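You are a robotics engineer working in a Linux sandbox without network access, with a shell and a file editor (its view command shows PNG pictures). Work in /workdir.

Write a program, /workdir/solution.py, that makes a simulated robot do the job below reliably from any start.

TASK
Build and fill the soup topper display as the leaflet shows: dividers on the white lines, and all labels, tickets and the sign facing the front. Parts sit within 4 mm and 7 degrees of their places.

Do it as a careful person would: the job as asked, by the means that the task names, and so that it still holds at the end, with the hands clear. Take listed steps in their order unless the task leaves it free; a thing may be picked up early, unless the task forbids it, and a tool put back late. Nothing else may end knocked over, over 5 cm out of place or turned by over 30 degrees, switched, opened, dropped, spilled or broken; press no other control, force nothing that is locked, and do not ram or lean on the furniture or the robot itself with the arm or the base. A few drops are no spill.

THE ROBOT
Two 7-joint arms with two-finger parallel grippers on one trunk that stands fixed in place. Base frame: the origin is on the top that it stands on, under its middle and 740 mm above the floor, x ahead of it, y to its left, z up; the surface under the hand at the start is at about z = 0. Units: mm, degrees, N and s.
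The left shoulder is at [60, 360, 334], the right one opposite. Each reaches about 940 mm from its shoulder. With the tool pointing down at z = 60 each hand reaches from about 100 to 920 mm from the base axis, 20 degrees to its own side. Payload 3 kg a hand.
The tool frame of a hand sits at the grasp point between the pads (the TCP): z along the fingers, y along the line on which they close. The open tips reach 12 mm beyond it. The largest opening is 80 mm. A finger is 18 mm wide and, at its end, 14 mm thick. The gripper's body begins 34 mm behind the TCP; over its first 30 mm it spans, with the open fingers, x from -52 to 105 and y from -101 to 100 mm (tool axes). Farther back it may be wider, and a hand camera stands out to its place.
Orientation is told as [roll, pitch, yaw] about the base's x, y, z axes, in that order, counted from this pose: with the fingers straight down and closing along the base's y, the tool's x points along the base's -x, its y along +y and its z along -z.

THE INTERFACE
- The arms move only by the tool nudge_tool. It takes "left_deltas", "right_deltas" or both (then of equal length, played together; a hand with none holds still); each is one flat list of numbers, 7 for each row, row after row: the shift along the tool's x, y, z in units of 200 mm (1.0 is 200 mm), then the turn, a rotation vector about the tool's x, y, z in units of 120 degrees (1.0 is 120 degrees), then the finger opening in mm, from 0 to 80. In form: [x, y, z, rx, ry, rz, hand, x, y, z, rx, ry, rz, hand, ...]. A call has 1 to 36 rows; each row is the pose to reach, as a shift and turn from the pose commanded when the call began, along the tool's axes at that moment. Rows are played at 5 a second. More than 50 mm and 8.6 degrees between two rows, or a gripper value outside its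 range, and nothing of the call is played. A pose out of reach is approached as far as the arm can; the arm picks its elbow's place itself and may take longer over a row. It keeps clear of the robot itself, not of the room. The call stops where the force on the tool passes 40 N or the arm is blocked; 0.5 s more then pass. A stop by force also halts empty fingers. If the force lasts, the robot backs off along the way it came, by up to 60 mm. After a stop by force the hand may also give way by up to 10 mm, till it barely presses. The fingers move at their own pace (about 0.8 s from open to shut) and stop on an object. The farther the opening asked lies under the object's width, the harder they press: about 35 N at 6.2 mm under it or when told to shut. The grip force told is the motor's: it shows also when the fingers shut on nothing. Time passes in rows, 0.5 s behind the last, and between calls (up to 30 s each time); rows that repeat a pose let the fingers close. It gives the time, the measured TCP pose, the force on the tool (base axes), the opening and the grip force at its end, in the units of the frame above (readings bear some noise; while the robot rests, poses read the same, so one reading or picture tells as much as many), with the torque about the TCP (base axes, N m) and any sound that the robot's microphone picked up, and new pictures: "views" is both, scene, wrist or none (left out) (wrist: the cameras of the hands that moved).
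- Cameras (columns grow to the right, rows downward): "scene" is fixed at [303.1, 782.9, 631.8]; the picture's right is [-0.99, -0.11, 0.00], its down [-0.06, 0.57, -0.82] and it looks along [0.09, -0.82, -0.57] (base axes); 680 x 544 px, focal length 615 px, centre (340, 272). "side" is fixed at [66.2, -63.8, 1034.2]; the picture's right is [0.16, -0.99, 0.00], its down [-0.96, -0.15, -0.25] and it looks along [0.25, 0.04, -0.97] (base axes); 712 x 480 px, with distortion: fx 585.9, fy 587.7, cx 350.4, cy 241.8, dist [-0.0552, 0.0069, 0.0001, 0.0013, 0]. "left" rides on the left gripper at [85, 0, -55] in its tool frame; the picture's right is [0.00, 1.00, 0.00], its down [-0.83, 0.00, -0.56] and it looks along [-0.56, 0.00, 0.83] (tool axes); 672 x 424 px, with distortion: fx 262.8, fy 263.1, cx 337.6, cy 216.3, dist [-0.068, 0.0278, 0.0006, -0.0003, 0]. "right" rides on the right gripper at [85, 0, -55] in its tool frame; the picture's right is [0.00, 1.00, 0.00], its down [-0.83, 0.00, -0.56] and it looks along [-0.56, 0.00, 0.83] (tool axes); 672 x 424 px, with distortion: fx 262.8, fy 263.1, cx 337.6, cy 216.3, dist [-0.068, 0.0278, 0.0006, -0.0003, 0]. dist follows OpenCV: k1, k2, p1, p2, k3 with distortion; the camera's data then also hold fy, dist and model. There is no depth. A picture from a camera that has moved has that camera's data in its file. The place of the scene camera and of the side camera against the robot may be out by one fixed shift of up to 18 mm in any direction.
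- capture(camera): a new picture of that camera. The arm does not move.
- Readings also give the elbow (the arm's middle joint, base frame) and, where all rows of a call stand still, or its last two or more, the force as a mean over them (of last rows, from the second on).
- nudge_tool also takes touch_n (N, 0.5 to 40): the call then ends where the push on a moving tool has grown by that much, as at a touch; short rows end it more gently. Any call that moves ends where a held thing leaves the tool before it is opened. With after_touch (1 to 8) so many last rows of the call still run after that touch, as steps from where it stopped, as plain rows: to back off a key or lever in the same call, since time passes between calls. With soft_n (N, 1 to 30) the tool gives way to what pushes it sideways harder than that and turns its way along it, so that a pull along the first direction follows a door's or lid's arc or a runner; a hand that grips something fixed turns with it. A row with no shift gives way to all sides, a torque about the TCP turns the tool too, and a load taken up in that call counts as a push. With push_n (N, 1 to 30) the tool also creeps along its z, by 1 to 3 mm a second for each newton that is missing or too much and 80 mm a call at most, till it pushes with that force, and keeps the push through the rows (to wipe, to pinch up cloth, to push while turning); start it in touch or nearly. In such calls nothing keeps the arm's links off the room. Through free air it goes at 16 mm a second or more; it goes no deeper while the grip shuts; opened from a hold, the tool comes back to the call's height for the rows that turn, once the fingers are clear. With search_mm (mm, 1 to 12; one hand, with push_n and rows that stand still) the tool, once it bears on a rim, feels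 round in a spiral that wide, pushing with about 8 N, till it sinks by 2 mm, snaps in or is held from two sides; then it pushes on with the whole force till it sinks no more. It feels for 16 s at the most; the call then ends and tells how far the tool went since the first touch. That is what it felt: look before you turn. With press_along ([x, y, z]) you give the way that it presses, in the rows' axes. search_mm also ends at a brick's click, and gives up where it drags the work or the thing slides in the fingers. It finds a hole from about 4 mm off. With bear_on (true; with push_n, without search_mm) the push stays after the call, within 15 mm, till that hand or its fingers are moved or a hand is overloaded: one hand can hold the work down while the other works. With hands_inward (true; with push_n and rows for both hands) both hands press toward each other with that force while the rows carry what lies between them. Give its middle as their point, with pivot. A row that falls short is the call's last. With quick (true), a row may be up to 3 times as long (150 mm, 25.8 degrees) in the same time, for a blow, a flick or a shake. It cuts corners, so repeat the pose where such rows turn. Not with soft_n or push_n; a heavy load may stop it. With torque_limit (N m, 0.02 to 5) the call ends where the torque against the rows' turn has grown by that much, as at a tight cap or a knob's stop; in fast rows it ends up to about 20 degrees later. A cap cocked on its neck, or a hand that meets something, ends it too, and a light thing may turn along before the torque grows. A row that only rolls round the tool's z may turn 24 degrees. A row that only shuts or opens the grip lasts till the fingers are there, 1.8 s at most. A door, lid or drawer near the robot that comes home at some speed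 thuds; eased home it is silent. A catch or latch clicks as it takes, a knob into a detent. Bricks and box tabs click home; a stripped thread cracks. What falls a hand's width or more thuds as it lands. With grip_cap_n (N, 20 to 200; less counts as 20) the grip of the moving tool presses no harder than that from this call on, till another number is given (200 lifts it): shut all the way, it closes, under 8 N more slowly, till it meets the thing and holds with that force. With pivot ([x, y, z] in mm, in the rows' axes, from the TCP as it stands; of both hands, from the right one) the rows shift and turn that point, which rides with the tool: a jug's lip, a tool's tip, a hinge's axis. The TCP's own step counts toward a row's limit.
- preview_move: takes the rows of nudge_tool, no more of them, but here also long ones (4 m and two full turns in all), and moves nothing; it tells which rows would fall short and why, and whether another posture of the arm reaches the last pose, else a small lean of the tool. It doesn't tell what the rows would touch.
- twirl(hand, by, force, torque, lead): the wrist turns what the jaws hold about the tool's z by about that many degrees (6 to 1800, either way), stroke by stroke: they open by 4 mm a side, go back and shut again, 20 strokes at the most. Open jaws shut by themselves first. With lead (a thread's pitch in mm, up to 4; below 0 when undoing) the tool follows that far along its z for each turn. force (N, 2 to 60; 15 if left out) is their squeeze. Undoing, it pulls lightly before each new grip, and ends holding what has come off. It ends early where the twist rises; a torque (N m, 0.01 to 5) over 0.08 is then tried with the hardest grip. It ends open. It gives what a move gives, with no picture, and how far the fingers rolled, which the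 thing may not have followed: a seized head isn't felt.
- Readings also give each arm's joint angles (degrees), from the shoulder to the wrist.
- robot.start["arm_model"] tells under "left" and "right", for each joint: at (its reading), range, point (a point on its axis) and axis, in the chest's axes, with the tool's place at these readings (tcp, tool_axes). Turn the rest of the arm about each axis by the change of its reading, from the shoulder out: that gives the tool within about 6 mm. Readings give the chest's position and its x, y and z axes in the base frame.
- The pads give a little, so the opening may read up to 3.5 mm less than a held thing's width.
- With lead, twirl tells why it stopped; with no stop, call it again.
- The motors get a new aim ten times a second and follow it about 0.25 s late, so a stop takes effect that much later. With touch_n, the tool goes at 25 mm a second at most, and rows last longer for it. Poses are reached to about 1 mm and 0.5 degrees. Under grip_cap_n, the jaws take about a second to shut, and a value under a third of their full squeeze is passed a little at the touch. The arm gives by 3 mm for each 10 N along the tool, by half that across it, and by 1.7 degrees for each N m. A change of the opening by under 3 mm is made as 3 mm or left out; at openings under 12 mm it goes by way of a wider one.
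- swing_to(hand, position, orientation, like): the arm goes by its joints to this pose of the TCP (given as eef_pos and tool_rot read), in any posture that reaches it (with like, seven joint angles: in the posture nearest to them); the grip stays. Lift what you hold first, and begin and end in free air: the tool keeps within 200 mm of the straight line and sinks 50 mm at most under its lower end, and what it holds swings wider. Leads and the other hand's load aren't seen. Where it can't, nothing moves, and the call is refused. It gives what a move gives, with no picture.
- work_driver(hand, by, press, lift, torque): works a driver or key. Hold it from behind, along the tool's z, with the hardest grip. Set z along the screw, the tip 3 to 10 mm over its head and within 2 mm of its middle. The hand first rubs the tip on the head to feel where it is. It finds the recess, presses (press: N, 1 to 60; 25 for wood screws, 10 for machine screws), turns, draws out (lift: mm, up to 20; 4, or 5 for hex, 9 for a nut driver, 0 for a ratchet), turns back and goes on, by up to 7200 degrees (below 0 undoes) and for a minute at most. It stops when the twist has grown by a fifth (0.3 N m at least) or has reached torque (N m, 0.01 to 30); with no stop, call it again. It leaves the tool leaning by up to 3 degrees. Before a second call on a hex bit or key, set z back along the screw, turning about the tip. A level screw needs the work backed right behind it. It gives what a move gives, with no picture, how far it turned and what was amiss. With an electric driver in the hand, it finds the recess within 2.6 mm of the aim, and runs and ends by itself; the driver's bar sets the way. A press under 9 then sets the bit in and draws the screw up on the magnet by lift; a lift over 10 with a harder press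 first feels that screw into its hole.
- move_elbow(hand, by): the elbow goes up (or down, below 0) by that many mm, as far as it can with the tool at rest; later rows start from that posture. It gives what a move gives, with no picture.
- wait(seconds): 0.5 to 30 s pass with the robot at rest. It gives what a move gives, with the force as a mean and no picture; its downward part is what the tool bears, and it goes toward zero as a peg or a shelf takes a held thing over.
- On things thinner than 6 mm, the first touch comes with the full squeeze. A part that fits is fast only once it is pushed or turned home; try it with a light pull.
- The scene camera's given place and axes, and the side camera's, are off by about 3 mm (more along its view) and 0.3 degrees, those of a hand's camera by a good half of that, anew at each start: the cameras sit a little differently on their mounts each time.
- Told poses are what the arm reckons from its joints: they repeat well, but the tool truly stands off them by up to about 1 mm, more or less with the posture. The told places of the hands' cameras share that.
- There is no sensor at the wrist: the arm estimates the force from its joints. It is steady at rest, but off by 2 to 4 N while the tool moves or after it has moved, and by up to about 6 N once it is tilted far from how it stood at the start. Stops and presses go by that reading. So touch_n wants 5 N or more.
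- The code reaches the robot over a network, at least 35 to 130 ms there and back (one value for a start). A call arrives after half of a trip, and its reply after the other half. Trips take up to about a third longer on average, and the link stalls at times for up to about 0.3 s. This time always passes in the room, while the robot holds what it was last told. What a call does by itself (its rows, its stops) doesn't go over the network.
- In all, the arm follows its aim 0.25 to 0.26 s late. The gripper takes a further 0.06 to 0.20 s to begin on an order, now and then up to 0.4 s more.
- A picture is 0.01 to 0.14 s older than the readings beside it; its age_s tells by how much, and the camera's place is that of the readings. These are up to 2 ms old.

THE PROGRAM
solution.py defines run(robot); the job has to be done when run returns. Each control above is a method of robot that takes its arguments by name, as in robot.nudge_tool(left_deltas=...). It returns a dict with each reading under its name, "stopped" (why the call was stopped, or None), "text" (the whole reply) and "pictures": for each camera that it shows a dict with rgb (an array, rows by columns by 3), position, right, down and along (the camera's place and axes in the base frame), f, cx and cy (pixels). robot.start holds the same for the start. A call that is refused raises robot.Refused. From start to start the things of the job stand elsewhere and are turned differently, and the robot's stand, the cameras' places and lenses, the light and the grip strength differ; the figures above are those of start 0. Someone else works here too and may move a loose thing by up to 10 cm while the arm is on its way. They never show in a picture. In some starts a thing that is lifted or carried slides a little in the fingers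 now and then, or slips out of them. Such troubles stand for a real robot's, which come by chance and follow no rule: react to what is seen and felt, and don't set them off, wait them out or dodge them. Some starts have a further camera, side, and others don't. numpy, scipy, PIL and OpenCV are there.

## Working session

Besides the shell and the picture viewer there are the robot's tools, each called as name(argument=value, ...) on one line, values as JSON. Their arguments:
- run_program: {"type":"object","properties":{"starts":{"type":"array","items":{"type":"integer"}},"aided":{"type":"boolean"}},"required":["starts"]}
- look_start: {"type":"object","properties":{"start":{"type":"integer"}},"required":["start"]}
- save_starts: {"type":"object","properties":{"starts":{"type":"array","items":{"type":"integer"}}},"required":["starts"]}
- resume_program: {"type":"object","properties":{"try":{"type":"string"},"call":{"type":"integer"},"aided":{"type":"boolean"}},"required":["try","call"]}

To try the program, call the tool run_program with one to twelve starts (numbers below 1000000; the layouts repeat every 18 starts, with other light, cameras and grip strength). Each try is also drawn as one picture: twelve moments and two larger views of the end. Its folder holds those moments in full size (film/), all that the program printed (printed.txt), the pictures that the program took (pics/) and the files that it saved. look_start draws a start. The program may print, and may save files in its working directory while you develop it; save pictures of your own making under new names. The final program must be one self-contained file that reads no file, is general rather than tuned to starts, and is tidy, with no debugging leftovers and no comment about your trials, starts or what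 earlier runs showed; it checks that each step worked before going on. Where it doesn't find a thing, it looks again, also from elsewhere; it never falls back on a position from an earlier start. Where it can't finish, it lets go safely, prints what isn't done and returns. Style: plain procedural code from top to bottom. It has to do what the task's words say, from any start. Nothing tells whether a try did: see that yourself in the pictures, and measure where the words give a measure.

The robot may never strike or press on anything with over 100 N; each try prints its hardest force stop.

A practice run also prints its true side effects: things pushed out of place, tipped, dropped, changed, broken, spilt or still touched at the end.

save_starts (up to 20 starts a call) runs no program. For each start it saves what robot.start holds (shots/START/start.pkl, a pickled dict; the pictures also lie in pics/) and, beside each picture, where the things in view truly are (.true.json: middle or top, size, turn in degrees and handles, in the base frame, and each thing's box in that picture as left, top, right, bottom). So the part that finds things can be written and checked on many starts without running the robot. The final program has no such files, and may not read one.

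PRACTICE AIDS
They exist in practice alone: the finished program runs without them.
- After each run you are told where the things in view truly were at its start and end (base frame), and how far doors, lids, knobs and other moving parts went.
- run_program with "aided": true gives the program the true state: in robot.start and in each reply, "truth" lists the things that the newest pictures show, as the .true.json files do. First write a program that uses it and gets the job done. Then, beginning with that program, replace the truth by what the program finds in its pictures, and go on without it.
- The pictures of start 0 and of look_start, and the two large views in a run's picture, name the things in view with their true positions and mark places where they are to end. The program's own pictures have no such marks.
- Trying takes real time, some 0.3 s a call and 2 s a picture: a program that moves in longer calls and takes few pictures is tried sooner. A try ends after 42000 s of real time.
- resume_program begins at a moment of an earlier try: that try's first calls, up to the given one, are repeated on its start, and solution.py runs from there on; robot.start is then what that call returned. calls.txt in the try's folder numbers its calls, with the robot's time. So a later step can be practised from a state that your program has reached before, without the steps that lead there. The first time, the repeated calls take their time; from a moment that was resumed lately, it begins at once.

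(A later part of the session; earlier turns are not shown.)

```bash
cd /workdir && cat dev/p6*.py | tail -n +151
```

```text
                travel(cell, hand, station_of(cell, hand, tool))
                return look(cell, hand)
    return None


def look_around(cell, target, bearings, count):
    """Pictures of a point from the first few bearings that can be reached, by either hand."""
    views = {}
    for hand in (cell.working, OTHER[cell.working]):
        for bearing in bearings:
            if len(views) < count and bearing not in views:
                take_over(cell, hand)
                view = view_from(cell, target, bearing)
                if view is not None:
                    views[bearing] = view
    return list(views.values())


def survey(cell):
    """Pictures of the whole bench."""
    views = []
    for hand in SIDE:
        take_over(cell, hand)
        for station in SURVEY[hand] + SECOND_SURVEY[hand]:
            with suppress(NoWay):
                travel(cell, hand, station)
                views.append(look(cell, hand))
    return views


def sunk(cell, thing, pose):
    """How deep a thing at that pose would be in the bench or in other things."""
    cloud = apply(pose, thing.kind.cloud)
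    depths = [box_distance(apply(np.linalg.inv(other.pose), cloud), other.kind.bounds).min()
              for other in others(cell, thing, cell.leaflet) if other.kind.colour]
    return max(0, -cloud[:, 2].min(), -min(depths, default=0))


def find_anyhow(cell, views, thing, region):
    """The pose, standing, lying or leaning, that explains the pictures best; or None."""
    kind, heart, scene, found = thing.kind, frame(thing.kind.heart), obstacles(cell, thing), []
    guesses = [pose for pose in map(seat_pose, fixed_seats(cell, thing))
               if colour_match(cell, views, thing, pose)[0] > 0.4]
    for rough in search_all_ways(cell, views, thing, region, guesses):
        guesses += flips_of(kind, rough)
    for guess in guesses:
        pose, support = fit(cell, views, thing, guess, (6, 6, 6, 8, 8, 8), guess @ heart, (8, 5, 3, 2, 1.5, 1.5))
        match, seen = colour_match(cell, views, thing, pose)
        score = support + match * min(1, seen / 300) - 4 * print_misfit(cell, views, thing, pose) + 0.03 * pose[2, 2]
        score -= 0.08 * max(0, sunk(cell, thing, pose) - 3) + 0.03 * max(0, load_room(scene, kind, pose) - 5)
        log("    might be", apply(pose, kind.middle), "up", pose[2, :3], "support %.2f match %.2f %d print %.3f sunk %d score %.2f" % (support, match, seen, print_misfit(cell, views, thing, pose), sunk(cell, thing, pose), score), err(cell, thing, pose))  #dev
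        if score > 0.9 and support > 0.35:
            found.append(Record(pose=pose, cost=-score - 0.3 * np.log(match * seen + 1)))
    return best_first(found)[0].pose if found else None


def find_nearby(cell, thing, target):
    """Look for a lost part or product from close by; True if it is found."""
    for _ in range(3):
        views = look_around(cell, np.r_[target[:2], thing.kind.size.max() / 3], (0, 100, -100, 180, 50, -50, 140, -140), 4)
        if not views:
            return False
        for carrier in (cell.base, cell.block):
            if np.linalg.norm((carrier.pose[:3, 3] - target)[:2]) < 180:
                locate_carrier(cell, views, carrier)
        pose = find_anyhow(cell, views, thing, around(cell, target, 190))
        if pose is None:
            check_around(cell, views)
            return False
        target, looked_at = apply(pose, thing.kind.heart), target
        if np.linalg.norm((target - looked_at)[:2]) < 60:
            break
    if thing.kind is DIVIDER:  # it looks the same every way round
        pose = min(flips_of(DIVIDER, pose), key=lambda way: (not is_upright(way), sum(gap(way, thing.last_pose))))
    put(cell, thing, settled(thing.kind, pose))
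    thing.views = views
    check_around(cell, views, thing)
    for carrier in (cell.base, cell.block):
        place = np.linalg.inv(carrier.pose) @ straightened(pose)
        if is_upright(pose) and place[2, 3] > 5 and (np.abs(place[:2, 3]) < carrier.kind.size[:2] / 2).all():
            thing.on, thing.place = carrier, place
    log("  refound", thing.name, apply(pose, thing.kind.middle), "up", pose[2, :3], thing.on and thing.on.name, err(cell, thing, pose))  #dev
    return True


def places_to_look(cell, thing):
    """Where a lost thing may be: first where it was, then wherever its colour shows on the whole bench."""
    if thing.last_pose is not None:
        yield apply(thing.last_pose, thing.kind.heart)
    places = []
    for rough in search_all_ways(cell, survey(cell), thing, bench(cell), []):
        place = apply(rough, thing.kind.heart)
        if all(np.linalg.norm(place - other) > 80 for other in places):
            places.append(place)
            yield place


def find_lost(cell):
    """Find again whatever is lost."""
    lost = [thing for thing in cell.things if thing.pose is None]
    if lost:
        draw_up(cell)
    if any(not thing.kind.grips for thing in lost) and not find_furniture(cell, survey(cell)):
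        raise Setback("the base or the block is not to be seen")
    for thing in lost:
        if thing.pose is None and not any(find_nearby(cell, thing, place) for place in places_to_look(cell, thing)):
            raise Setback("the " + thing.name + " is not to be seen")
    if any(thing.pose is None for thing in cell.things):
        raise Setback("more things have moved")


def check_around(cell, views, *but):
    """Notice products on the bench that are no longer where they were; True if all are."""
    moved = []
    for thing in others(cell, *but):
        if is_product(thing) and thing.on is None and thing.hand is None:
            match, seen = colour_match(cell, views, thing, thing.pose)
            if match < 0.5 and seen > 300:
                log("  not there any more:", thing.name, thing.pose[:3, 3], round(match, 2), int(seen))  #dev
                moved.append(thing)
    for thing in moved:
        lose(thing)
    return not moved


def fit_in_seat(cell, views, thing):
    """Fit a thing that stands on the base or the block; it may be off along its slot, and lean across it."""
    guess, spread = thing.on.pose @ thing.place, (0.7, 1.5, 0.7, 0.5, 3, 1.5)
    if thing.kind is DIVIDER:
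        spread = (10, 0.7, 0.7, 2.5, 1, 0.7)
    elif is_product(thing):
        spread = (4, 3, 0.7, 0.7, 0.7, 10)
    found = [fit(cell, views, thing, guess, spread, guess, (8, 5, 3, 2, 1.5))]
    if found[0][1] < 0.75:
        axes = [np.linspace(-2.5, 2.5, 15) * size if size > 1 else [0] for size in spread]
        found += [fit(cell, views, thing, guess, spread, guess, (3, 2, 1.5), start)
                  for view in views for start in best_shifts(cell, view, thing, guess, axes)]
    if found[0][1] < 0.85 and thing.kind is DIVIDER:  # one end may rest on a tooth
        for tilted in guess @ frame((0, 0, 8.2), [(0, 9.2, 0), (0, -9.2, 0)]):
            found.append(fit(cell, views, thing, tilted, (4, 1.5, 1.5, 2.5, 2, 1.5), tilted, (8, 5, 3, 2, 1.5)))
    return max(found, key=lambda pair: pair[1] - 0.005 * sum(gap(pair[0], guess)))


def locate_carrier(cell, views, carrier):
    """Measure the base or the block, which may have been pushed; gives its pose."""
    guess = level(carrier.pose)
    if carrier is cell.base:
        pose, support = fit_base(cell, views, guess, (10, 10, 0.5, 0.1, 0.1, 5))
    else:
        pose, support = fit(cell, views, carrier, guess, (10, 10, 0.3, 0.03, 0.03, 5))
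    log("   ", carrier.name, pose[:3, 3], round(yaw(pose), 2), "support", "%.2f swell %.2f" % (support, fit.swell))  #dev
    if support < 0.4:
        carrier.pose = None
        raise Setback("the " + carrier.name + " is not where it was")
    put(cell, carrier, pose)
    return pose


def locate(cell, views, thing):
    """Measure a thing from close by. If it has a carrier, that has been measured in the same pictures."""
    if thing.on is not None:
        pose, support = fit_in_seat(cell, views, thing)
        if not is_upright(pose):
            thing.on, thing.place = None, None
    elif is_upright(thing.pose) and is_product(thing):
        if colour_match(cell, views, thing, thing.pose)[0] < 0.5:
            thing.views = []
        thing.views = thing.views[-8:] + views
        images = votes(cell, thing.views, thing, apply(thing.pose, thing.kind.middle))
        guess = best_turn(thing.views, images, thing.kind, level(thing.pose))[1]
        pose, support = fit(cell, views, thing, guess, (25, 25, 0.05, 0.03, 0.03, 20))
    else:
        pose, support = fit(cell, views, thing, thing.pose, (3, 3, 0.5, 1, 1, 3), frame(apply(thing.pose, thing.kind.heart)))
        pose = settled(thing.kind, pose)
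    match, seen = colour_match(cell, views, thing, pose)
    log("   ", thing.name, pose[:3, 3], yaw(pose), "support %.2f match %.2f %d" % (support, match, seen), err(cell, thing, pose))  #dev
    if support < 0.4 or (is_product(thing) and match < 0.4 and seen > 300):
        lose(thing)
        raise Setback("the " + thing.name + " is not where it was")
    put(cell, thing, pose)


def look_at(cell, hand, thing):
    """Take a picture from where the hand is, and measure a thing in it; False if something else has moved."""
    view = look(cell, hand)
    unchanged = check_around(cell, [view], thing)
    if thing.on is not None:
        locate_carrier(cell, [view], thing.on)
    locate(cell, [view], thing)
    return unchanged


def missing_edges(cell, views, thing):
    """How many of the edge points that a thing should show are not where they are expected."""
    support = fit(cell, views, thing, thing.pose, (0.3,) * 6, thing.pose, (1.5, 1.5))[1]
    return (1 - support) * sum(len(outline(cell, view, thing, thing.pose)) for view in views)


def inspect(cell):
    """Measure all that stands on the base, from its front right and its front left."""
    views = look_around(cell, apply(cell.base.pose, (0, 0, 45)), (40, -40, 20, -20, 65, -65), 2)
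    poses = [locate_carrier(cell, [view], cell.base) for view in views]
    check_around(cell, views)
    for view, pose in zip(views, poses):
        view.camera = cell.base.pose @ np.linalg.inv(pose) @ view.camera
    for thing in others(cell):
        if thing.on is cell.base and missing_edges(cell, views, thing) > 12:
            locate(cell, views, thing)


def likeliest_slide(cell, views, thing):
    """The shift and turn of a held thing between the fingers that explains the pictures best; None if next to none.

    The edges that run from finger to finger tell most, and a slide is most likely straight down."""
    moves = grid(np.arange(-8, 9), [0], np.arange(-10, 19), [0], np.arange(-14, 15), [0])
    still, up = (np.abs(moves) <= 1).all(1), views[0].tool[2, :3]
    down = np.maximum(-moves[:, :3] @ up, 0)
    aside = np.linalg.norm(moves[:, :3] + np.outer(down, up), axis=1)
    scores = -(0.22 + 0.012 * down + 0.12 * aside + 0.03 * np.abs(moves[:, 4])) * ~still
    for view in views:
        edges = outline(cell, view, thing, view.tool @ thing.in_tool)
        ends = np.abs(edges[:, 3:6] @ thing.in_tool[1, :3]) > 0.7
        if ends.any():
            places = apply(thing.in_tool, edges[ends, :3])[:, ::2]
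            weights = np.full(len(edges), 1.5 / max(1, np.sum(~ends)))
            weights[ends] = 1 / (cdist(places, places) < 3).sum(1)
            scores += edge_scores(view, edges, view.tool @ thing.in_tool, view.tool, moves) @ weights / len(views)
    best = np.argmax(scores)
    log("    held", thing.name, len(views), err(cell, thing, view.tool @ thing.in_tool), *[] if still[best] else ["SLID", moves[best, ::2]])  #dev
    return None if still[best] else frame(moves[best, :3], moves[best, 3:])


def locate_load(cell, view, thing):
    """Measure how a thing sits in the fingers; gives by how many degrees it has tilted in them.

    If it seems to have slid, a second picture shows it against another background."""
    if thing.kind is BOTTLE:
        pose = view.tool @ thing.in_tool
        change = np.linalg.inv(pose) @ fit(cell, [view], thing, pose, (0.5, 0.5, 0.5, 0.3, 0.3, 12), pose, (4, 3, 2, 1.5))[0]
        thing.in_tool = thing.in_tool @ frame(angles=(0, 0, heading(change)))
    hand, slide = thing.hand, likeliest_slide(cell, [view], thing)
    here = tool_now(cell, hand)
    for aside in (18, -18) if slide is not None else ():
        there = raised(here @ frame((0, aside, 0)), 10)
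        scene, opening, load = surroundings(cell, hand)
        if room_at(cell, scene, hand, station_of(cell, hand, there), opening, load) > 5:
            go(cell, hand, there, step=10)
            slide = likeliest_slide(cell, [view, look(cell, hand)], thing)
            go(cell, hand, here, step=10)
            break
    slide = np.eye(4) if slide is None else slide
    thing.in_tool = slide @ thing.in_tool
    put(cell, thing, tool_now(cell, hand) @ thing.in_tool)
    return gap(slide, np.eye(4))[1]
```

```bash
cd /workdir && cat dev/p7*.py
```

```text
# ---------------------------------------------------------------- choosing a hand and a grip

RELEASE = 9.0  # how much wider than a thing the fingers open to let it go
WIDE = 26.0  # and to take it from the other hand
FOOT_GUARD = 112.0  # the robot keeps a hand about this far from the axis of an arm's foot
IN_THE_AIR = Record(pose=np.eye(4))  # carries the seats to which things are only lifted


def strain(cell, hand, tool):
    """How awkward a tool pose is for an arm; infinite where it is not worth trying."""
    if tool[2, 2] > -0.45 or tool[2, 0] < -0.75:
        return np.inf
    roll, pitch, turn = station_of(cell, hand, tool)[3:]
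    out = apply(tool, (0, 0, -190)) - cell.shoulder[hand]
    near, far = np.linalg.norm(out[:2]), np.linalg.norm(out)
    twist = abs(turn - np.degrees(np.arctan2(out[1], out[0])) + SIDE[hand] * 45)
    if near < 245 or far > 790 or twist > 172:
        return np.inf
    lean = 0.7 * (max(pitch, -2 * pitch) + abs(roll))
    cramp = max(0, 335 - near) * 0.6 + max(0, FOOT_GUARD - foot_room(cell, tool)) * 1.5
    return lean + cramp + max(0, far - 700) * 0.4 + max(0, twist - 140)


def holds(thing):
    """The grips by which a thing can be taken as it stands or lies."""
    if is_upright(thing.pose):
        return thing.kind.grips
    pose, found = straightened(thing.pose), []
    cloud = apply(pose, thing.kind.cloud)
    for point, axis, width in thing.kind.pinches:
        point, axis = apply(pose, point), pose[:3, :3] @ axis
        if abs(axis[2]) > 0.75:
            continue
        up = unit((0, 0, 1) - axis * axis[2])
        heights = ((cloud - point) @ up)[np.abs((cloud - point) @ np.cross(axis, up)) < 9]
        for side, pitch in grid((1, -1), (0, 20, -20, 30, -30, 40, -40, 50, 60)):
            tool = from_axes(point, side * axis, -up) @ frame(angles=(0, pitch, 0))
            reach = 12 * -(tool[:3, 2] @ up) + 9 * abs(tool[:3, 0] @ up)
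            rise = max(0, heights.min() + reach + 1.5)
            if rise - reach < heights.max() - 1:
                found.append(Record(pose=np.linalg.inv(pose) @ frame(rise * up) @ tool, width=width, spare=10.0,
                                    cost=rise + 30 * abs(axis[2]), sink=5 * (rise > 4)))
    return found


def free_height(scene, kind, pose):
    """How far a thing has to go straight up from a pose to be clear of all around it."""
    return next((height for height in range(12, 170, 3) if load_room(scene, kind, raised(pose, height)) > 6), None)


def way_in(cell, hand, tool, height):
    """The stations around a tool pose: drawn back, just above it, there, and lifted by the height."""
    above = frame(24 * unit((0, 0, 1) - tool[:3, 1] * tool[2, 1])) @ tool
    return [station_of(cell, hand, pose) for pose in (above @ frame((0, 0, -41)), above, tool, raised(tool, height + SAG))]


def room_along(cell, scene, hand, stations, opening):
    return np.min([hand_room(cell, scene, hand, tool_at(station), opening)
                   for station in [stations[0], *between(stations[:3], 13, 7), *between(stations[2:], 13, 7)]], 0)


def takes(cell, things):
    """Every hand and grip that might take up one of the things."""
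    found = []
    for thing in things:
        pose = straightened(thing.pose)
        for grip in holds(thing):
            tool = pose @ grip.pose
            missed = sum(np.linalg.norm((tool - miss)[:3, 3]) < 15 and abs(tool[:3, 1] @ miss[:3, 1]) > 0.8
                         for miss in thing.misses)
            for hand in SIDE:
                cost = strain(cell, hand, tool) + grip.cost + 15 * (hand != cell.working) + 60 * missed
                if cost < np.inf and (is_upright(pose) or not missed):
                    found.append(Record(thing=thing, hand=hand, grip=grip, cost=cost, rooms=None, reached=None))
    return sorted(found, key=lambda take: take.cost)


def plan_for(cell, take, seat, cost=0.0):
    leave = seat_pose(seat) @ take.grip.pose
    cost += take.cost + seat.cost + strain(cell, take.hand, leave) + 5 * (leave[0, 0] + 1)
    return Record(thing=take.thing, hand=take.hand, grip=take.grip, take=take, seat=seat, cost=cost)


def direct_plans(cell, things, seats):
    """The plans in which one hand takes one of the things to one of the seats."""
    return [plan for take in takes(cell, things) for plan in best_first(plan_for(cell, take, seat) for seat in seats)[:8]]


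def has_room(cell, scene, hand, kind, grip, pose):
    """Whether a hand with that grip has room to set a thing down at a pose, and to let it go."""
    height = free_height(scene, kind, pose)
    stations = height and way_in(cell, hand, pose @ grip.pose, height)
    return bool(height) and room_along(cell, scene, hand, stations, grip.width + RELEASE).min() > -1


def meetings(cell, thing, giver, hold, seats):
    """Poses in the air, and grips, for the other hand to take over a thing that is held so, to go to one of the seats.

    The two hands lean away from each other, best with their cameras towards the robot."""
    taker, scene, grips, found = OTHER[giver], obstacles(cell, thing), [], []
    for grip in thing.kind.grips:
        if abs(grip.pose[:3, 2] @ hold.pose[:3, 2]) < 0.55 and grip.pose[2, 2] < -0.45:
            ends = best_first(Record(pose=seat_pose(seat), cost=seat.cost + strain(cell, taker, seat_pose(seat) @ grip.pose))
                              for seat in seats)
            cost = grip.cost / 3 - 10 * grip.pose[:3, 0] @ hold.pose[:3, 0]
            grips += [Record(grip=grip, ends=ends, cost=cost + end.cost) for end in ends[:1]]
    clear = (one for one in best_first(grips) if fits_hand(thing.kind, one.grip)
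             and hands_clear(hold.pose, hold.width + RELEASE, one.grip.pose, min(80, one.grip.width + WIDE))
             and any(has_room(cell, scene, taker, thing.kind, one.grip, end.pose) for end in one.ends[:8]))
    for one in islice(clear, 4):
        first, second = hold.pose[:3, 2], one.grip.pose[:3, 2]
        vee = from_axes((hold.pose + one.grip.pose)[:3, 3] / 2, SIDE[giver] * unit(second - first), -unit(first + second))
        for x, z, tilt, turn in grid((400, 480), (220, 300), (0, -12, 12), (0, -30, 30, -60, 60)):
            pose = frame((x, 0, z), (tilt, 0, turn)) @ np.linalg.inv(vee)
            tools = {giver: pose @ hold.pose, taker: pose @ one.grip.pose}
            cost = sum(strain(cell, hand, tool) + 40 * max(0, tool[0, 0] + 0.3) for hand, tool in tools.items())
            found.append(Record(pose=pose, grip=one.grip, cost=one.cost + cost + abs(turn) / 6))
    return best_first(found)


def passing_plans(cell, thing, seats):
    """The plans in which one hand lifts a thing so that the other can take it over, for one of the seats."""
    plans = {False: [], True: []}
    for take in takes(cell, [thing]):
        plan = plan_for(cell, take, new_seat(IN_THE_AIR, raised(straightened(thing.pose), 150)))
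        lay_out(cell, plan)
        if not plan.blockers or len(plans[True]) < 3 and can_be_cleared(cell, plan):
            for meeting in meetings(cell, thing, take.hand, take.grip, seats)[:1]:
                plan.cost += meeting.cost
                plans[bool(plan.blockers)].append(plan)
        if len(plans[False]) > 20:
            break
    return plans[False] + plans[True]


def fits_hand(kind, grip):
    """Whether the open hand has room round the thing itself."""
    return box_distance(apply(np.linalg.inv(grip.pose), kind.cloud), hand_bounds(grip.width + grip.spare)).min() > 2


def lay_out_take(cell, scene, take):
    """Work out the way to a thing and up with it, and the room that this leaves."""
    kind, grip, pose = take.thing.kind, take.grip, straightened(take.thing.pose)
    take.lift, take.rooms = free_height(scene, kind, pose), np.r_[np.zeros(len(scene.things)), -9]
    if take.lift and fits_hand(kind, grip):
        take.stations = way_in(cell, take.hand, pose @ grip.pose, take.lift)
        take.rooms = room_along(cell, scene, take.hand, take.stations, grip.width + grip.spare)


def lay_out(cell, plan):
    """Work out a plan's ways in and out, and what stands in them; the bench and its walls count as None."""
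    take, goal, scene = plan.take, seat_pose(plan.seat), obstacles(cell, plan.thing)
    if take.rooms is None:
        lay_out_take(cell, scene, take)
    drop = take.rooms[-1] > -1.5 and free_height(scene, plan.thing.kind, goal)
    plan.blockers, plan.room = [None], -9
    if drop:
        plan.leave = way_in(cell, plan.hand, goal @ plan.grip.pose, drop)
        rooms = np.minimum(take.rooms, room_along(cell, scene, plan.hand, plan.leave, plan.grip.width + RELEASE))
        plan.blockers, plan.room = [[*scene.things, None][k] for k in np.flatnonzero(rooms < 0)], rooms.min()


def workable(cell, plan):
    """Whether the arm can do the whole of a plan from where it is."""
    hand, grip, take = plan.hand, plan.grip, plan.take
    load = (plan.thing.kind, np.linalg.inv(grip.pose))
    carry = route(cell, obstacles(cell, plan.thing), hand, take.stations[3], plan.leave[3], grip.width, load)
    if carry is None:
        return False
    take_over(cell, hand)
    cell.opening[hand] = min(80.0, grip.width + grip.spare)
    if way_to(cell, hand, take.stations[0], take.stations[1:] + carry + plan.leave[2::-1]) is not None:
        return True
    take.reached = take.reached or way_to(cell, hand, take.stations[0], take.stations[1:]) is not None
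    return False


def best_first(plans):
    return sorted((plan for plan in plans if plan.cost < np.inf), key=lambda plan: plan.cost)


def can_be_cleared(cell, plan):
    """Whether a plan that is laid out would do, once loose products are out of its way.

    For a fallen thing, products and dividers may also be taken off the base."""
    hand, fallen = plan.hand, not is_upright(plan.thing.pose)
    if not all(one and (is_product(one) and (fallen or one.on is None) or fallen and one.kind is DIVIDER)
               for one in plan.blockers):
        return False
    take, leave = plan.take.stations, plan.leave
    come, carry = bowed(cell, hand, station_now(cell, hand), take[3]), bowed(cell, hand, take[3], leave[3])
    return arm_follows(cell, hand, [*come, take[3], take[2], take[3], *carry, leave[3], leave[2]])


def choose(cell, plans):
    """The best plan that can be done now, and a better one for which room can be made; each may be None."""
    plans, clear, blocked, tried = best_first(plans)[:600], [], None, 0
    for k, plan in enumerate(plans):
        hindered = plan.take.rooms is not None and plan.take.rooms.min() < 0
        if plan.take.reached is not False and not (hindered and blocked):
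            lay_out(cell, plan)
            if not plan.blockers:
                plan.cost += 2 * max(0, 6 - plan.room) + 20 * max(0, 2 - plan.room)
                clear.append(plan)
            elif blocked is None and can_be_cleared(cell, plan):
                blocked = plan
        clear.sort(key=lambda one: one.cost)
        while clear and tried < 40 and (k + 1 == len(plans) or clear[0].cost <= plans[k + 1].cost):
            best = clear.pop(0)
            if best.take.reached is not False:
                tried += 1
                log("  try", best.thing.name, best.hand, best.take.stations[2], best.leave[2], "width", best.grip.width, "cost", best.cost, "room", best.room)  #dev
                if workable(cell, best):
                    return best, blocked
    return None, blocked


def free_spots(cell, thing, attitude=np.eye(4), avoid=()):
    """New seats on the open bench, away from the stations to avoid, for a thing turned as the attitude tells."""
    (_, back), (right, left) = bench(cell)
    spots = grid(np.arange(180, back - 130, 25), np.arange(right + 130, left - 130, 25))
    scene = obstacles(cell, thing)
    room = cKDTree(scene.points[scene.points[:, 2] < 200, :2]).query(spots)[0]
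    from_base = np.abs((spots - cell.base.pose[:2, 3]) @ cell.base.pose[:2, :2])
    feet = np.array([np.linalg.norm(spots - shoulder[:2], axis=1) for shoulder in cell.shoulder.values()])
    distances = np.linalg.norm(spots - thing.pose[:2, 3], axis=1)
    costs = distances / 15 + np.maximum(0, 115 - room) + np.maximum(0, 350 - feet.min(0)) / 3
    costs += np.maximum(0, right + 280 - spots[:, 1]) / 4
    if not is_upright(attitude):  # a hand that sets it up leans, and needs more room
        costs += np.maximum(0, 380 - spots[:, 0]) / 2 + np.maximum(0, 180 - room) / 2
    costs[distances < 60 * (thing.hand is None)] = np.inf
    for station in avoid:
        costs[np.linalg.norm(spots - station[:2], axis=1) < 170] = np.inf
    attitude = resting(thing.kind, attitude)
    radius = np.linalg.norm(apply(attitude, thing.kind.cloud)[:, :2], axis=1).max()
    costs[(room < radius + 25) | ((from_base[:, 0] < 235) & (from_base[:, 1] < 215))] = np.inf
    chosen = []
    while len(chosen) < 32 and costs.min() < np.inf:
        best = np.argmin(costs)
        chosen += [new_seat(None, frame((*spots[best], 0), (0, 0, turn)) @ attitude, costs[best] + abs(turn) / 8)
                   for turn in range(-135, 181, 45)]
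        costs[np.linalg.norm(spots - spots[best], axis=1) < 70] = np.inf
    return chosen


def fixed_seats(cell, thing):
    """The free slots and holders of the base and the block that take a part, either way round."""
    if thing.kind is DIVIDER:
        on_base, on_block = frame([(0, y, FLOOR) for y in LINES]), RAILS
    elif thing.kind is SIGN:
        on_base, on_block = [frame((SIGN_X, 0, FLOOR))], [STAND]
    elif is_product(thing):
        return []
    else:
        on_base, on_block = frame([(TICKET_X, y, FLOOR) for y in LANES.values()]), HOLDERS
    seats = [new_seat(carrier, place @ FLIPS[turned], 20 * turned * (thing.kind is not DIVIDER))
             for carrier, places in ((cell.base, on_base), (cell.block, on_block)) for place in places for turned in (0, 1)]
    scene = obstacles(cell, thing, cell.base, cell.block)
    return [seat for seat in seats if load_room(scene, thing.kind, seat_pose(seat)) > 1]


def resting_places(cell, thing, avoid=()):
    """Where a thing can stand and wait, other than where it stands now and away from the stations to avoid.

    No part waits on the base before its step has come."""
    if is_product(thing):
        return free_spots(cell, thing, avoid=avoid)
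    stands = thing.hand is None and is_upright(thing.pose)
    divided = all(one.on is cell.base for one in cell.things if one.kind is DIVIDER)
    due = thing.kind is DIVIDER or divided and thing.kind is not SIGN
    seats = [seat for seat in fixed_seats(cell, thing)
             if (due or seat.carrier is cell.block) and not (stands and gap(seat_pose(seat), thing.pose)[0] < 15)]
    for seat in seats:
        seat.cost += 40 * (seat.carrier is cell.base and thing.kind is not DIVIDER)
        seat.cost += sum(max(0, 170 - np.linalg.norm(seat_pose(seat)[:2, 3] - station[:2])) for station in avoid)
    return seats


def stepping_stones(cell, thing, seats):
    """The resting places from which a thing could go on to one of the seats."""
    found, pose = [], thing.pose
    for seat in resting_places(cell, thing):
        thing.pose = seat_pose(seat)
        for plan in best_first(direct_plans(cell, [thing], seats))[:12]:
            lay_out(cell, plan)
            if can_be_cleared(cell, plan):
                found.append(new_seat(seat.carrier, seat.place, seat.cost + plan.cost))
                break
    thing.pose = pose
    return found


def drag_shifts(cell, scene, thing):
    """Shifts of a fallen thing along the bench to where the fingers have more room for it, the best first."""
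    kind, found = thing.kind, []
    cloud, heart = apply(thing.pose, kind.cloud), apply(thing.pose, kind.heart)
    flat, lowest = frame((*heart[:2], 0)) @ resting(kind, straightened(thing.pose, 0)), cloud[:, 2].min()
    pinches = [(flat @ grip.pose, grip.width + grip.spare) for grip in holds(Record(kind=kind, pose=flat))]
    pinches = [(tool, opening) for tool, opening in pinches if tool[2, 2] < -0.99][:8]
    higher = cKDTree(scene.points[scene.points[:, 2] > lowest + 2, :2])
    for bearing, length in grid(np.arange(24) * np.pi / 12, (25, 45, 80, 120, 160, 200)[:6 if lowest < 5 else 2]):
        shift = length * np.array([np.cos(bearing), np.sin(bearing), 0])
        bumps = sum(higher.query((cloud + shift * k / length)[:, :2])[0].min() < 3 for k in np.arange(length, 10, -15))
        rooms = [max(min(hand_room(cell, scene, hand, frame(shift) @ tool, opening)[:-1].min(),
                         10 - strain(cell, hand, frame(shift) @ tool) / 3) for hand in SIDE) for tool, opening in pinches]
        gain = 2 * np.clip([*rooms, 0], -15, 8).mean() + 25 * (max(rooms, default=0) > 2)
        again = any(np.linalg.norm((heart + shift - place)[:2]) < 40 for place in thing.drawn_from)
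        found.append(Record(shift=shift, cost=length / 25 + 8 * bumps + 30 * again - gain))
    return [one.shift for one in best_first(found)]


def drags(cell, thing):
    """Hands and stations to draw a fallen thing by its top to a better place, the best first."""
    scene, cloud, heart = obstacles(cell, thing), apply(thing.pose, thing.kind.cloud), apply(thing.pose, thing.kind.heart)
    longest = np.ptp(thing.kind.solids[0].corners, axis=0)
    ahead, starts = thing.pose[:3, np.argmax(longest)] * longest.max() * 0.35, []
    for spot, pitch, turn in grid((0, 1, -1), (0, 20, -20, 35), range(0, 360, 30)):
        point = heart + spot * ahead
        point[2] = cloud[np.linalg.norm((cloud - point)[:, :2], axis=1) < 14, 2].max() + abs(pitch) / 6
        tool = frame(point, (0, pitch, turn)) @ DOWN @ frame((0, 0, -12))
        if hand_room(cell, scene, "left", tool, 0).min() > -1:
            starts += [Record(hand=hand, tool=tool, ahead=spot * ahead, cost=strain(cell, hand, tool) + 20 * abs(spot))
                       for hand in SIDE]
    for shift in drag_shifts(cell, scene, thing)[:60] if starts else ():
        ways = [start for start in best_first(starts) if start.ahead @ shift > -1]
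        for start in ways[::len(ways) // 25 + 1]:
            tools = [frame(by) @ start.tool for by in ((0, 0, 30), (0, 0, 0), shift, shift + (0, 0, 60))]
            if strain(cell, start.hand, tools[2]) < 90 and hand_room(cell, scene, start.hand, tools[2], 0).min() > -1:
                stations = [station_of(cell, start.hand, tool) for tool in tools]
                if room_along(cell, scene, start.hand, stations, 0).min() > -1:
                    yield start.hand, stations


def ticket_room(cell, block):
    """The least room to the arms' feet for a hand that takes a ticket by its faces, with the block at that pose."""
    hold = frame((0, 0, 35), (0, 0, 90)) @ DOWN
    return min((foot_room(cell, block @ thing.place @ hold) for thing in others(cell)
                if thing.on is cell.block and thing.kind in TICKETS.values()), default=np.inf)


def block_places(cell):
    """Poses to which the block can be slid to give more room at its tickets, the best first."""
    block, found = cell.block, []
    scene = obstacles(cell, block, *[thing for thing in cell.things if thing.on is block])
    for move_by in grid(range(0, 141, 10), range(-60, 61, 15), (0, 12, -12)):
        poses = [frame((*move_by[:2] * share, 0)) @ block.pose @ frame(angles=(0, 0, move_by[2] * share))
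                 for share in (0.5, 1)]
        room = ticket_room(cell, poses[1])
        if room > ticket_room(cell, block.pose) + 10 and all(load_room(scene, BLOCK, raised(pose, 9)) > 8 for pose in poses):
            cost = np.linalg.norm(move_by * (1, 1, 2)) + 5 * max(0, FOOT_GUARD + 15 - room)
            found.append(Record(pose=poses[1], cost=cost))
    return [one.pose for one in best_first(found)]


def slides(cell, goal):
    """Hands, grips on an empty rail and stations to slide the block to a pose, the best first."""
    block = cell.block
    scene, rest = obstacles(cell), obstacles(cell, block, *[thing for thing in cell.things if thing.on is block])
    for one in best_first(Record(hand=hand, grip=grip, cost=grip.cost + 15 * (hand != cell.working) + sum(
            strain(cell, hand, pose @ grip.pose) for pose in (block.pose, goal))) for grip in RAIL_GRIPS for hand in SIDE):
        come, leave = [way_in(cell, one.hand, level(pose) @ one.grip.pose, 0)[:3] for pose in (block.pose, goal)]
        opening = one.grip.width + one.grip.spare
        if min(room_along(cell, scene, one.hand, come, opening).min(),
               room_along(cell, rest, one.hand, [come[2], *leave[::-1]], opening).min()) > 0:
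            yield one.hand, one.grip, come + leave[::-1]
```

```bash
cd /workdir && cat dev/p8*.py
```

```text
# ---------------------------------------------------------------- picking up and setting down

SHIFTS = ((0, 0), (0, 0), (1.5, 1.5), (-1.5, -1.5), (1.5, -1.5), (-1.5, 1.5))  # of the tries at a seat


def grasp(cell, hand, thing, grip, pose):
    """Shut the fingers on a thing that is at that pose; True if they hold it."""
    set_fingers(cell, hand, 0, grip_cap_n=thing.kind.squeeze)
    log("  gripped", cell.readings[hand + "_grip_width"], cell.readings[hand + "_grasp_force"], cell.readings[hand + "_ft_force"])  #dev
    if not grips_well(cell, hand, grip):
        set_fingers(cell, hand, grip.width + grip.spare)
        return False
    off = np.linalg.inv(tool_now(cell, hand)) @ pose @ grip.pose
    turn = np.degrees(np.arctan2(off[0, 2], off[2, 2]))  # in all other ways the fingers line it up
    thing.in_tool = frame((off[0, 3], 0, off[2, 3]), (0, turn, 0)) @ np.linalg.inv(grip.pose)
    thing.hand, thing.grip, thing.on, thing.place, thing.views, thing.misses = hand, grip, None, None, [], []
    return True


def pick_up(cell, plan):
    """Grip and lift a thing as planned; False if a closer look calls for a new plan."""
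    thing, hand, grip = plan.thing, plan.hand, plan.grip
    take_over(cell, hand)
    cell.opening[hand] = min(80.0, grip.width + grip.spare)
    travel(cell, hand, plan.take.stations[0])
    planned = straightened(thing.pose)
    unchanged = look_at(cell, hand, thing)
    pose = straightened(thing.pose)
    shift, turn = gap(planned, pose)
    plan.take.rooms = None
    lay_out(cell, plan)
    if not unchanged or shift > 15 or turn > 20 or plan.room < -1.5:
        log("  new plan needed", shift, turn, [one and one.name for one in plan.blockers])  #dev
        return False
    back, above, there, _ = [tool_at(station) for station in plan.take.stations]
    go(cell, hand, *[back] * (shift > 3 or turn > 5), above)
    short = feel_to(cell, hand, there, 4)
    if short < 3 and grip.sink:
        feel_to(cell, hand, frame(grip.sink * unit((there - above)[:3, 3])) @ there, 1)
    if short > 3 + grip.sink or not grasp(cell, hand, thing, grip, pose):
        go(cell, hand, above, back)
        thing.misses.append(there)
        lose(thing)
        raise Setback("the fingers missed the " + thing.name)
    go(cell, hand, raised(tool_now(cell, hand), plan.take.lift + SAG), step=10)
    return True


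def parted(hand, station):
    """The station to which a hand goes on from a meeting: to its own side, and upright."""
    return np.r_[station[:3] + (20, 130 * SIDE[hand], 20), 0, 0, station[5]]


def meet(cell, thing, meeting):
    """Hold a thing out at a meeting, and bring the other hand close; gives the tool pose that takes it."""
    giver, taker, grip = thing.hand, OTHER[thing.hand], meeting.grip
    cell.opening[taker] = min(80.0, grip.width + WIDE)
    back, there = [station_of(cell, taker, meeting.pose @ grip.pose @ frame((0, 0, -short))) for short in (50, 0)]
    scene = obstacles(cell, thing)
    way = route(cell, scene, taker, station_now(cell, taker), back, 80)
    if not (way and room_at(cell, scene, taker, there, 80) > 10 and arm_follows(cell, taker, [*way, there, parted(taker, there)])):
        raise NoWay("the " + taker + " hand cannot get to the other")
    station = station_of(cell, giver, meeting.pose @ np.linalg.inv(thing.in_tool))
    travel(cell, giver, station, onward=[parted(giver, station)])
    locate_load(cell, look(cell, giver), thing)
    back, there = [station_of(cell, taker, thing.pose @ grip.pose @ frame((0, 0, -short))) for short in (50, 0)]
    travel(cell, taker, back, onward=[there])
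    return tool_at(there)


def hand_over(cell, thing):
    """Let the other hand take a held thing, in a grip that sets it upright; False if the hands cannot meet."""
    giver, taker = thing.hand, OTHER[thing.hand]
    hold = Record(pose=np.linalg.inv(thing.in_tool), width=thing.grip.width)
    for meeting in meetings(cell, thing, giver, hold, resting_places(cell, thing))[:60]:
        with suppress(NoWay):
            there = meet(cell, thing, meeting)
            log("  PASS", thing.name, giver, station_now(cell, giver), station_of(cell, taker, there))  #dev
            if feel_to(cell, taker, there, 4) > 3 or not grasp(cell, taker, thing, meeting.grip, thing.pose):
                go(cell, taker, there @ frame((0, 0, -50)))
                raise Setback("the " + taker + " hand could not take the " + thing.name + " over")
            set_fingers(cell, giver, hold.width + RELEASE)
            go(cell, giver, tool_now(cell, giver) @ frame((0, 0, -45)), step=12)
            for hand in (giver, taker):
                with suppress(NoWay):
                    travel(cell, hand, parted(hand, station_now(cell, hand)))
            return True
    return False


def line_up(cell, thing, seat, height, shift):
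    """Bring the held thing that high over its seat, by eye; gives the tool pose that seats it."""
    hand = thing.hand
    for _ in range(4):
        view = look(cell, hand)
        if seat.carrier is not None:
            locate_carrier(cell, [view], seat.carrier)
        if locate_load(cell, view, thing) > 3.5 and is_product(thing) and seat.carrier is cell.base:
            raise Setback("the " + thing.name + " has tilted in the fingers")
        aim = frame((*shift, 0)) @ seat_pose(seat) @ np.linalg.inv(thing.in_tool)
        distance, turn = gap(raised(aim, height), tool_now(cell, hand))
        log("    off aim", vec(np.linalg.inv(tool_now(cell, hand)) @ raised(aim, height)))  #dev
        if distance < 1.5 and turn < 0.8:
            break
        go(cell, hand, raised(aim, height + 4), raised(aim, height), step=6)
    return aim


def lower_in(cell, thing, seat, aim, height):
    """Lower the held thing from that height, feeling for its slot if it meets a rim; True if it is in.

    One that has slid down in the fingers comes to rest early, but below the rim."""
    hand, step = thing.hand, 4 if is_product(thing) else 1.5
    go(cell, hand, raised(aim, height - 3))
    first = short = feel_to(cell, hand, raised(aim, -1.5), step) - 1.5
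    log("  lowered: short", short, "lateral", (tool_now(cell, hand) - aim)[:2, 3], cell.readings[hand + "_ft_force"], cell.readings[hand + "_grip_width"])  #dev
    if is_product(thing) or seat.carrier is None:
        return short < 13 or seat.carrier is None
    if short > 3:
        short = feel_to(cell, hand, raised(aim, -1.5), step, 10) - 1.5
    rim = 24 if thing.kind is SIGN else 13.5 if thing.kind is DIVIDER and seat.carrier is cell.base else 8
    if short > rim:
        cell.readings = cell.robot.nudge_tool(**rows_for(cell, hand, [station_now(cell, hand)] * 2),
                                              push_n=8, search_mm=4, press_along=straight_down(cell, hand))
        follow_load(cell, hand)
        short = (tool_now(cell, hand) - aim)[2, 3]
        log("  searched:", (tool_now(cell, hand) - aim)[:3, 3], cell.readings[hand + "_ft_force"])  #dev
    return (short < rim or first - short > 7) and not has_given_way(cell, thing)


def has_given_way(cell, thing):
    """Whether a part that is still held has turned in the fingers, and so is not down in its seat."""
    slide = likeliest_slide(cell, [look(cell, thing.hand)], thing)
    return slide is not None and gap(slide, np.eye(4))[1] > 4.5


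def set_down(cell, thing, seat):
    """Set the held thing on a seat, let it go and measure it."""
    hand, scene = thing.hand, obstacles(cell, thing)
    aim, height = seat_pose(seat) @ np.linalg.inv(thing.in_tool), free_height(scene, thing.kind, seat_pose(seat))
    stations = height and way_in(cell, hand, aim, height)
    if not height or room_along(cell, scene, hand, stations, thing.grip.width + RELEASE).min() < -3:
        raise NoWay("there is no room to set the " + thing.name + " down")
    travel(cell, hand, stations[3], onward=stations[2::-1])
    height += SAG
    for shift in SHIFTS:
        aim = line_up(cell, thing, seat, height, shift)
        if lower_in(cell, thing, seat, aim, height):
            break
        go(cell, hand, raised(tool_now(cell, hand), 8), raised(aim, height + 4), raised(aim, height), step=6)
    else:
        raise Setback("the " + thing.name + " does not go into its seat")
    thing.hand, thing.on, thing.place = None, seat.carrier, seat.carrier and seat.place
    set_fingers(cell, hand, thing.grip.width + RELEASE)
    put(cell, thing, seat_pose(seat))
    back, above = [tool_at(station) for station in way_in(cell, hand, tool_now(cell, hand), 0)[:2]]
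    with suppress(Setback):
        go(cell, hand, above, back, step=12)
    look_at(cell, hand, thing)


def set_anywhere(cell, thing, seats):
    """Set a held thing on the best of the seats that takes it; False if none does."""
    hand = thing.hand
    take_over(cell, hand)
    for seat in seats:
        seat.cost += strain(cell, hand, seat_pose(seat) @ np.linalg.inv(thing.in_tool))
    for seat in best_first(seats):
        log("  put away", thing.name, seat_pose(seat)[:3, 3], seat.cost)  #dev
        try:
            set_down(cell, thing, seat)
            return True
        except NoWay:
            continue
        except Setback:
            if thing.hand is None or seat.carrier is None or seat.carrier.pose is None:
                raise
    return False


def put_away(cell, thing):
    """Set a held thing wherever it can wait: in a proper place, with one hand or both, else on the open bench."""
    if not (set_anywhere(cell, thing, resting_places(cell, thing))
            or hand_over(cell, thing) and set_anywhere(cell, thing, resting_places(cell, thing))
            or set_anywhere(cell, thing, free_spots(cell, thing))
            or set_anywhere(cell, thing, free_spots(cell, thing, straightened(DOWN @ thing.in_tool, 0)))):
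        raise Setback("the " + thing.name + " cannot be set down")


def move_aside(cell, thing, avoid):
    """Move a thing away from the stations to avoid, or first one that stands in its way; False if none can be."""
    for _ in range(3):
        log("aside:", thing.name, thing.pose[:3, 3])  #dev
        plan, blocked = choose(cell, direct_plans(cell, [thing], resting_places(cell, thing, avoid)))
        if plan is not None or blocked is None:
            break
        thing, avoid = blocked.blockers[0], avoid + [blocked.take.stations[2], blocked.leave[2]]
    return carry_out(cell, plan)


def make_room(cell, blocked):
    """Move a thing that stands in the way of a plan; False if there is none that can be moved."""
    return blocked is not None and move_aside(cell, blocked.blockers[0], [blocked.take.stations[2], blocked.leave[2]])


def clear_around(cell, thing):
    """Move a loose product away from around a thing; False if there is none that can be moved."""
    place = apply(thing.pose, thing.kind.heart)
    near = [Record(thing=one, cost=np.linalg.norm((one.pose[:3, 3] - place)[:2])) for one in others(cell, thing)
            if is_product(one) and one.on is None and is_upright(one.pose)]
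    return any(move_aside(cell, one.thing, [place]) for one in best_first(near) if one.cost < 160)


def carry_out(cell, plan):
    """Do as a plan tells; False if there is none."""
    if plan is not None and pick_up(cell, plan):
        if plan.seat.carrier is IN_THE_AIR:
            put_away(cell, plan.thing)
        else:
            set_down(cell, plan.thing, plan.seat)
    return plan is not None


def bring(cell, things, seats):
    """Take one of the things to one of the seats, or first make room if that pays; False if no hand can do either."""
    plan, blocked = choose(cell, direct_plans(cell, things, seats))
    pays = blocked is not None and (plan is None or plan.cost > blocked.cost + 70)
    return pays and make_room(cell, blocked) or carry_out(cell, plan)


def drag_clear(cell, thing):
    """Put the shut fingers on a fallen thing and draw it to where it has more room; False if no hand can."""
    for hand, (above, start, end, up) in islice(drags(cell, thing), 40):
        take_over(cell, hand)
        cell.opening[hand] = 0.0
        try:
            travel(cell, hand, above, onward=[start, end, up])
        except NoWay:
            continue
        log("DRAG", thing.name, hand, start, end)  #dev
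        set_fingers(cell, hand, 0)
        thing.drawn_from.append(apply(thing.pose, thing.kind.heart))
        lose(thing)
        thing.misses, thing.last_pose = [], frame(end[:3] - start[:3]) @ thing.last_pose
        feel_to(cell, hand, raised(tool_at(start), -8), 3)
        here = station_now(cell, hand)
        cell.readings = cell.robot.nudge_tool(**rows_for(cell, hand, between([here, here + end - start], 6, 5)),
                                              push_n=7, touch_n=20, press_along=straight_down(cell, hand))
        log("  dragged", station_now(cell, hand), cell.readings[hand + "_ft_force"])  #dev
        draw_up(cell)
        return True
    return False


def slide_with(cell, hand, grip, goal):
    """Pinch a rail of the block, which the hand is above, and slide it to a pose."""
    block = cell.block
    start = level(locate_carrier(cell, [look(cell, hand)], block))
    _, above, there, _ = [tool_at(station) for station in way_in(cell, hand, start @ grip.pose, 0)]
    go(cell, hand, above)
    if feel_to(cell, hand, there, 4) < 3:
        set_fingers(cell, hand, 0, grip_cap_n=BLOCK.squeeze)
        log("  pinched", cell.readings[hand + "_grip_width"], cell.readings[hand + "_ft_force"])  #dev
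        if grips_well(cell, hand, grip):
            held = np.linalg.inv(start) @ tool_now(cell, hand)
            move(cell, hand, [station_of(cell, hand, goal @ held, joints_now(cell, hand)[6])], 6)
            log("  slid", cell.readings[hand + "_grip_width"], cell.readings[hand + "_ft_force"])  #dev
            put(cell, block, level(tool_now(cell, hand) @ np.linalg.inv(held)))
            cell.way_back = np.linalg.inv(block.pose) @ start @ cell.way_back
        set_fingers(cell, hand, grip.width + grip.spare)
    back, above, _, _ = [tool_at(station) for station in way_in(cell, hand, tool_now(cell, hand), 0)]
    go(cell, hand, above, back, step=12)
    locate_carrier(cell, [look(cell, hand)], block)


def slide_block(cell, goals):
    """Slide the block to the first of the poses that a hand can take it to; False if there is none."""
    for goal in goals[:6]:
        for hand, grip, stations in islice(slides(cell, goal), 12):
            take_over(cell, hand)
            cell.opening[hand] = grip.width + grip.spare
            with suppress(NoWay):
                travel(cell, hand, stations[0], onward=stations[1:])
                log("SLIDE", hand, stations[2], stations[3])  #dev
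                slide_with(cell, hand, grip, goal)
                return True
    return False


def block_is_off(cell):
    """Whether the block has been slid, and is still to be slid back."""
    shift, turn = gap(cell.way_back, np.eye(4))
    return shift > 30 or turn > 15


def tend_block(cell, step):
    """Slide the block out where its tickets are too near an arm's foot, and back after them; False if it stays."""
    if step is not None and "ticket" in step.name:
        return ticket_room(cell, cell.block.pose) < FOOT_GUARD and slide_block(cell, block_places(cell))
    return block_is_off(cell) and slide_block(cell, [level(cell.block.pose @ cell.way_back)])


def stand_up(cell, thing):
    """One move towards having a fallen thing upright; False if none can be made.

    It is set up with one hand or with both; else it is laid or drawn into the open, or room is made round it."""
    log("STAND UP", thing.name)  #dev
    seats, blocked = resting_places(cell, thing), None
    for planner in (lambda: direct_plans(cell, [thing], seats), lambda: passing_plans(cell, thing, seats),
                    lambda: direct_plans(cell, [thing], free_spots(cell, thing, straightened(thing.pose)))):
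        plan, hindered = choose(cell, planner())
        if carry_out(cell, plan):
            if is_upright(thing.pose) and thing.kind is not DIVIDER:
                lose(thing)  # which way it faces has to be seen anew
            return True
        blocked = blocked or hindered
    if not is_product(thing) and len(thing.drawn_from) % 3 < 2:
        return drag_clear(cell, thing) or make_room(cell, blocked) or clear_around(cell, thing)
    return make_room(cell, blocked) or clear_around(cell, thing) or drag_clear(cell, thing)


# ---------------------------------------------------------------- the job

def leaflet_steps(cell):
    """What goes where on the base, in the leaflet's order."""
    places = [("divider", 0, y) for y in LINES[::-1]]
    places += [(colour + " ticket", TICKET_X, LANES[colour]) for colour in ("yellow", "green", "red")]
    places += [(name, x, LANES[kind.colour]) for name, kind in PRODUCTS.items() for x in (PRODUCT_X, -PRODUCT_X)]
    places += [("sign", SIGN_X, 0)]
    return [Record(name=name, repeats=0, seats=[new_seat(cell.base, frame((x, y, FLOOR)) @ flip)
                                                for flip in FLIPS[:2 if name == "divider" else 1]])
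            for name, x, y in places]


def occupant(cell, step):
    return next((thing for thing in others(cell) if thing.name == step.name and thing.on is cell.base
                 and gap(thing.place, step.seats[0].place)[0] < 10), None)


def is_done(cell, step):
    """Whether a step's thing sits in its place; one that has been set anew is allowed a little more."""
    thing, more = occupant(cell, step), min(step.repeats, 2)
    if thing is None or cell.base.pose is None:
        return False
    gaps = [gap(thing.pose, seat_pose(seat)) for seat in step.seats]
    return any(shift < 3 + 0.5 * more and turn < 6.3 + more for shift, turn in gaps)


def do_step(cell, steps, step):
    """One move towards having a step done: straight to its place, else by way of another."""
    log("STEP", step.name, step.seats[0].place[:2, 3], cell.readings["time_s"], "AGAIN" * (occupant(cell, step) is not None))  #dev
    placed = [occupant(cell, other) for other in steps if is_done(cell, other)]
    things = [occupant(cell, step)] if occupant(cell, step) else [
        thing for thing in cell.things if thing.name == step.name and thing not in placed]
    step.repeats += occupant(cell, step) is not None
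    if not bring(cell, things, step.seats):
        if not any(bring(cell, [thing], stepping_stones(cell, thing, step.seats)) for thing in things):
            raise Setback("the " + step.name + " cannot be reached")


def work(cell, steps):
    """Put right whatever is amiss, else go on with the first step that is not done."""
    find_lost(cell)
    held = [thing for thing in cell.things if thing.hand is not None]
    fallen = [thing for thing in cell.things if not is_upright(thing.pose)]
    step = next((step for step in steps if not is_done(cell, step)), None)
    if held:
        put_away(cell, held[0])
    elif fallen:
        if not any(stand_up(cell, thing) for thing in sorted(fallen, key=height_of, reverse=True)):
            raise Setback("the fallen " + fallen[0].name + " cannot be taken up")
    elif not tend_block(cell, step) and step is not None:
        do_step(cell, steps, step)
    find_lost(cell)
    inspect(cell)


def recover(cell, start_afresh):
    """Raise the hands after a setback; when setbacks follow each other, the arms go back to their first posture."""
    draw_up(cell)
    for hand in SIDE:
        if start_afresh and not cell.parked[hand]:
            with suppress(Setback, cell.robot.Refused):
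                swing_home(cell, hand)


def let_go(cell):
    """Lower what a hand still holds until it rests on something, and take the hands clear."""
    for hand in sorted(SIDE, key=cell.parked.get):
        thing = held_by(cell, hand)
        if thing is not None:
            with suppress(Setback):
                feel_to(cell, hand, raised(tool_now(cell, hand), -tool_now(cell, hand)[2, 3]), 4)
            lose(thing)
            set_fingers(cell, hand, thing.grip.width + RELEASE)
            draw_up(cell)
        with suppress(Setback):
            park(cell, hand)


def new_cell(robot):
    """All that is known of the robot and the bench."""
    start = robot.start
    cell = Record(robot=robot, readings=start, bench_middle=None, way_back=np.eye(4), working="right",
                  opening=dict.fromkeys(SIDE, 80.0), parked=dict.fromkeys(SIDE, False),
                  stopped={hand: [] for hand in SIDE}, correction=dict.fromkeys(SIDE, np.eye(4)), grey={}, mount={}, shoulder={}, arm={})
    cell.base, cell.block = new_thing("base", BASE), new_thing("block", BLOCK)
    cell.leaflet = new_thing("leaflet", LEAFLET)
    cell.things = [cell.base, cell.block, cell.leaflet, new_thing("mast", MAST, np.eye(4))]
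    cell.things += [new_thing(name, kind) for name, kind in PRODUCTS.items() for _ in range(2)]
    for hand in SIDE:
        cell.mount[hand] = np.linalg.inv(tool_now(cell, hand)) @ told_camera(start["pictures"][hand])
        cell.arm[hand] = arm_model(start, hand)
        cell.shoulder[hand] = cell.arm[hand].points[0]
        cell.things.append(new_thing("arm foot", ARM_FOOT, frame((*cell.shoulder[hand][:2], 0))))
    return cell


def run(robot):
    cell = new_cell(robot)
    if not take_stock(cell):
        print("Not done: nothing is built, for the base, the leaflet or the block is not to be seen.")
        return
    steps, most, vain, trouble = leaflet_steps(cell), 0, 0, None
    while vain < 20:
        try:
            work(cell, steps)
            trouble = None
        except (Setback, robot.Refused) as setback:
            log("SETBACK", setback)  #dev
            trouble = setback
            recover(cell, vain > 0 and vain % 2 == 0)
        done = sum(is_done(cell, step) for step in steps)
        if done == len(steps) and trouble is None and not block_is_off(cell):
            break
        vain += 1
        if done > most:
            most, vain, cell.stopped = done, 0, {hand: [] for hand in SIDE}
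    let_go(cell)
    left = [step.name for step in steps if not is_done(cell, step)] + ["putting the block back"] * block_is_off(cell)
    if left or trouble:
        print("Not done:", ", ".join(left) or "the last check", "(%s)" % trouble if trouble else "")
```

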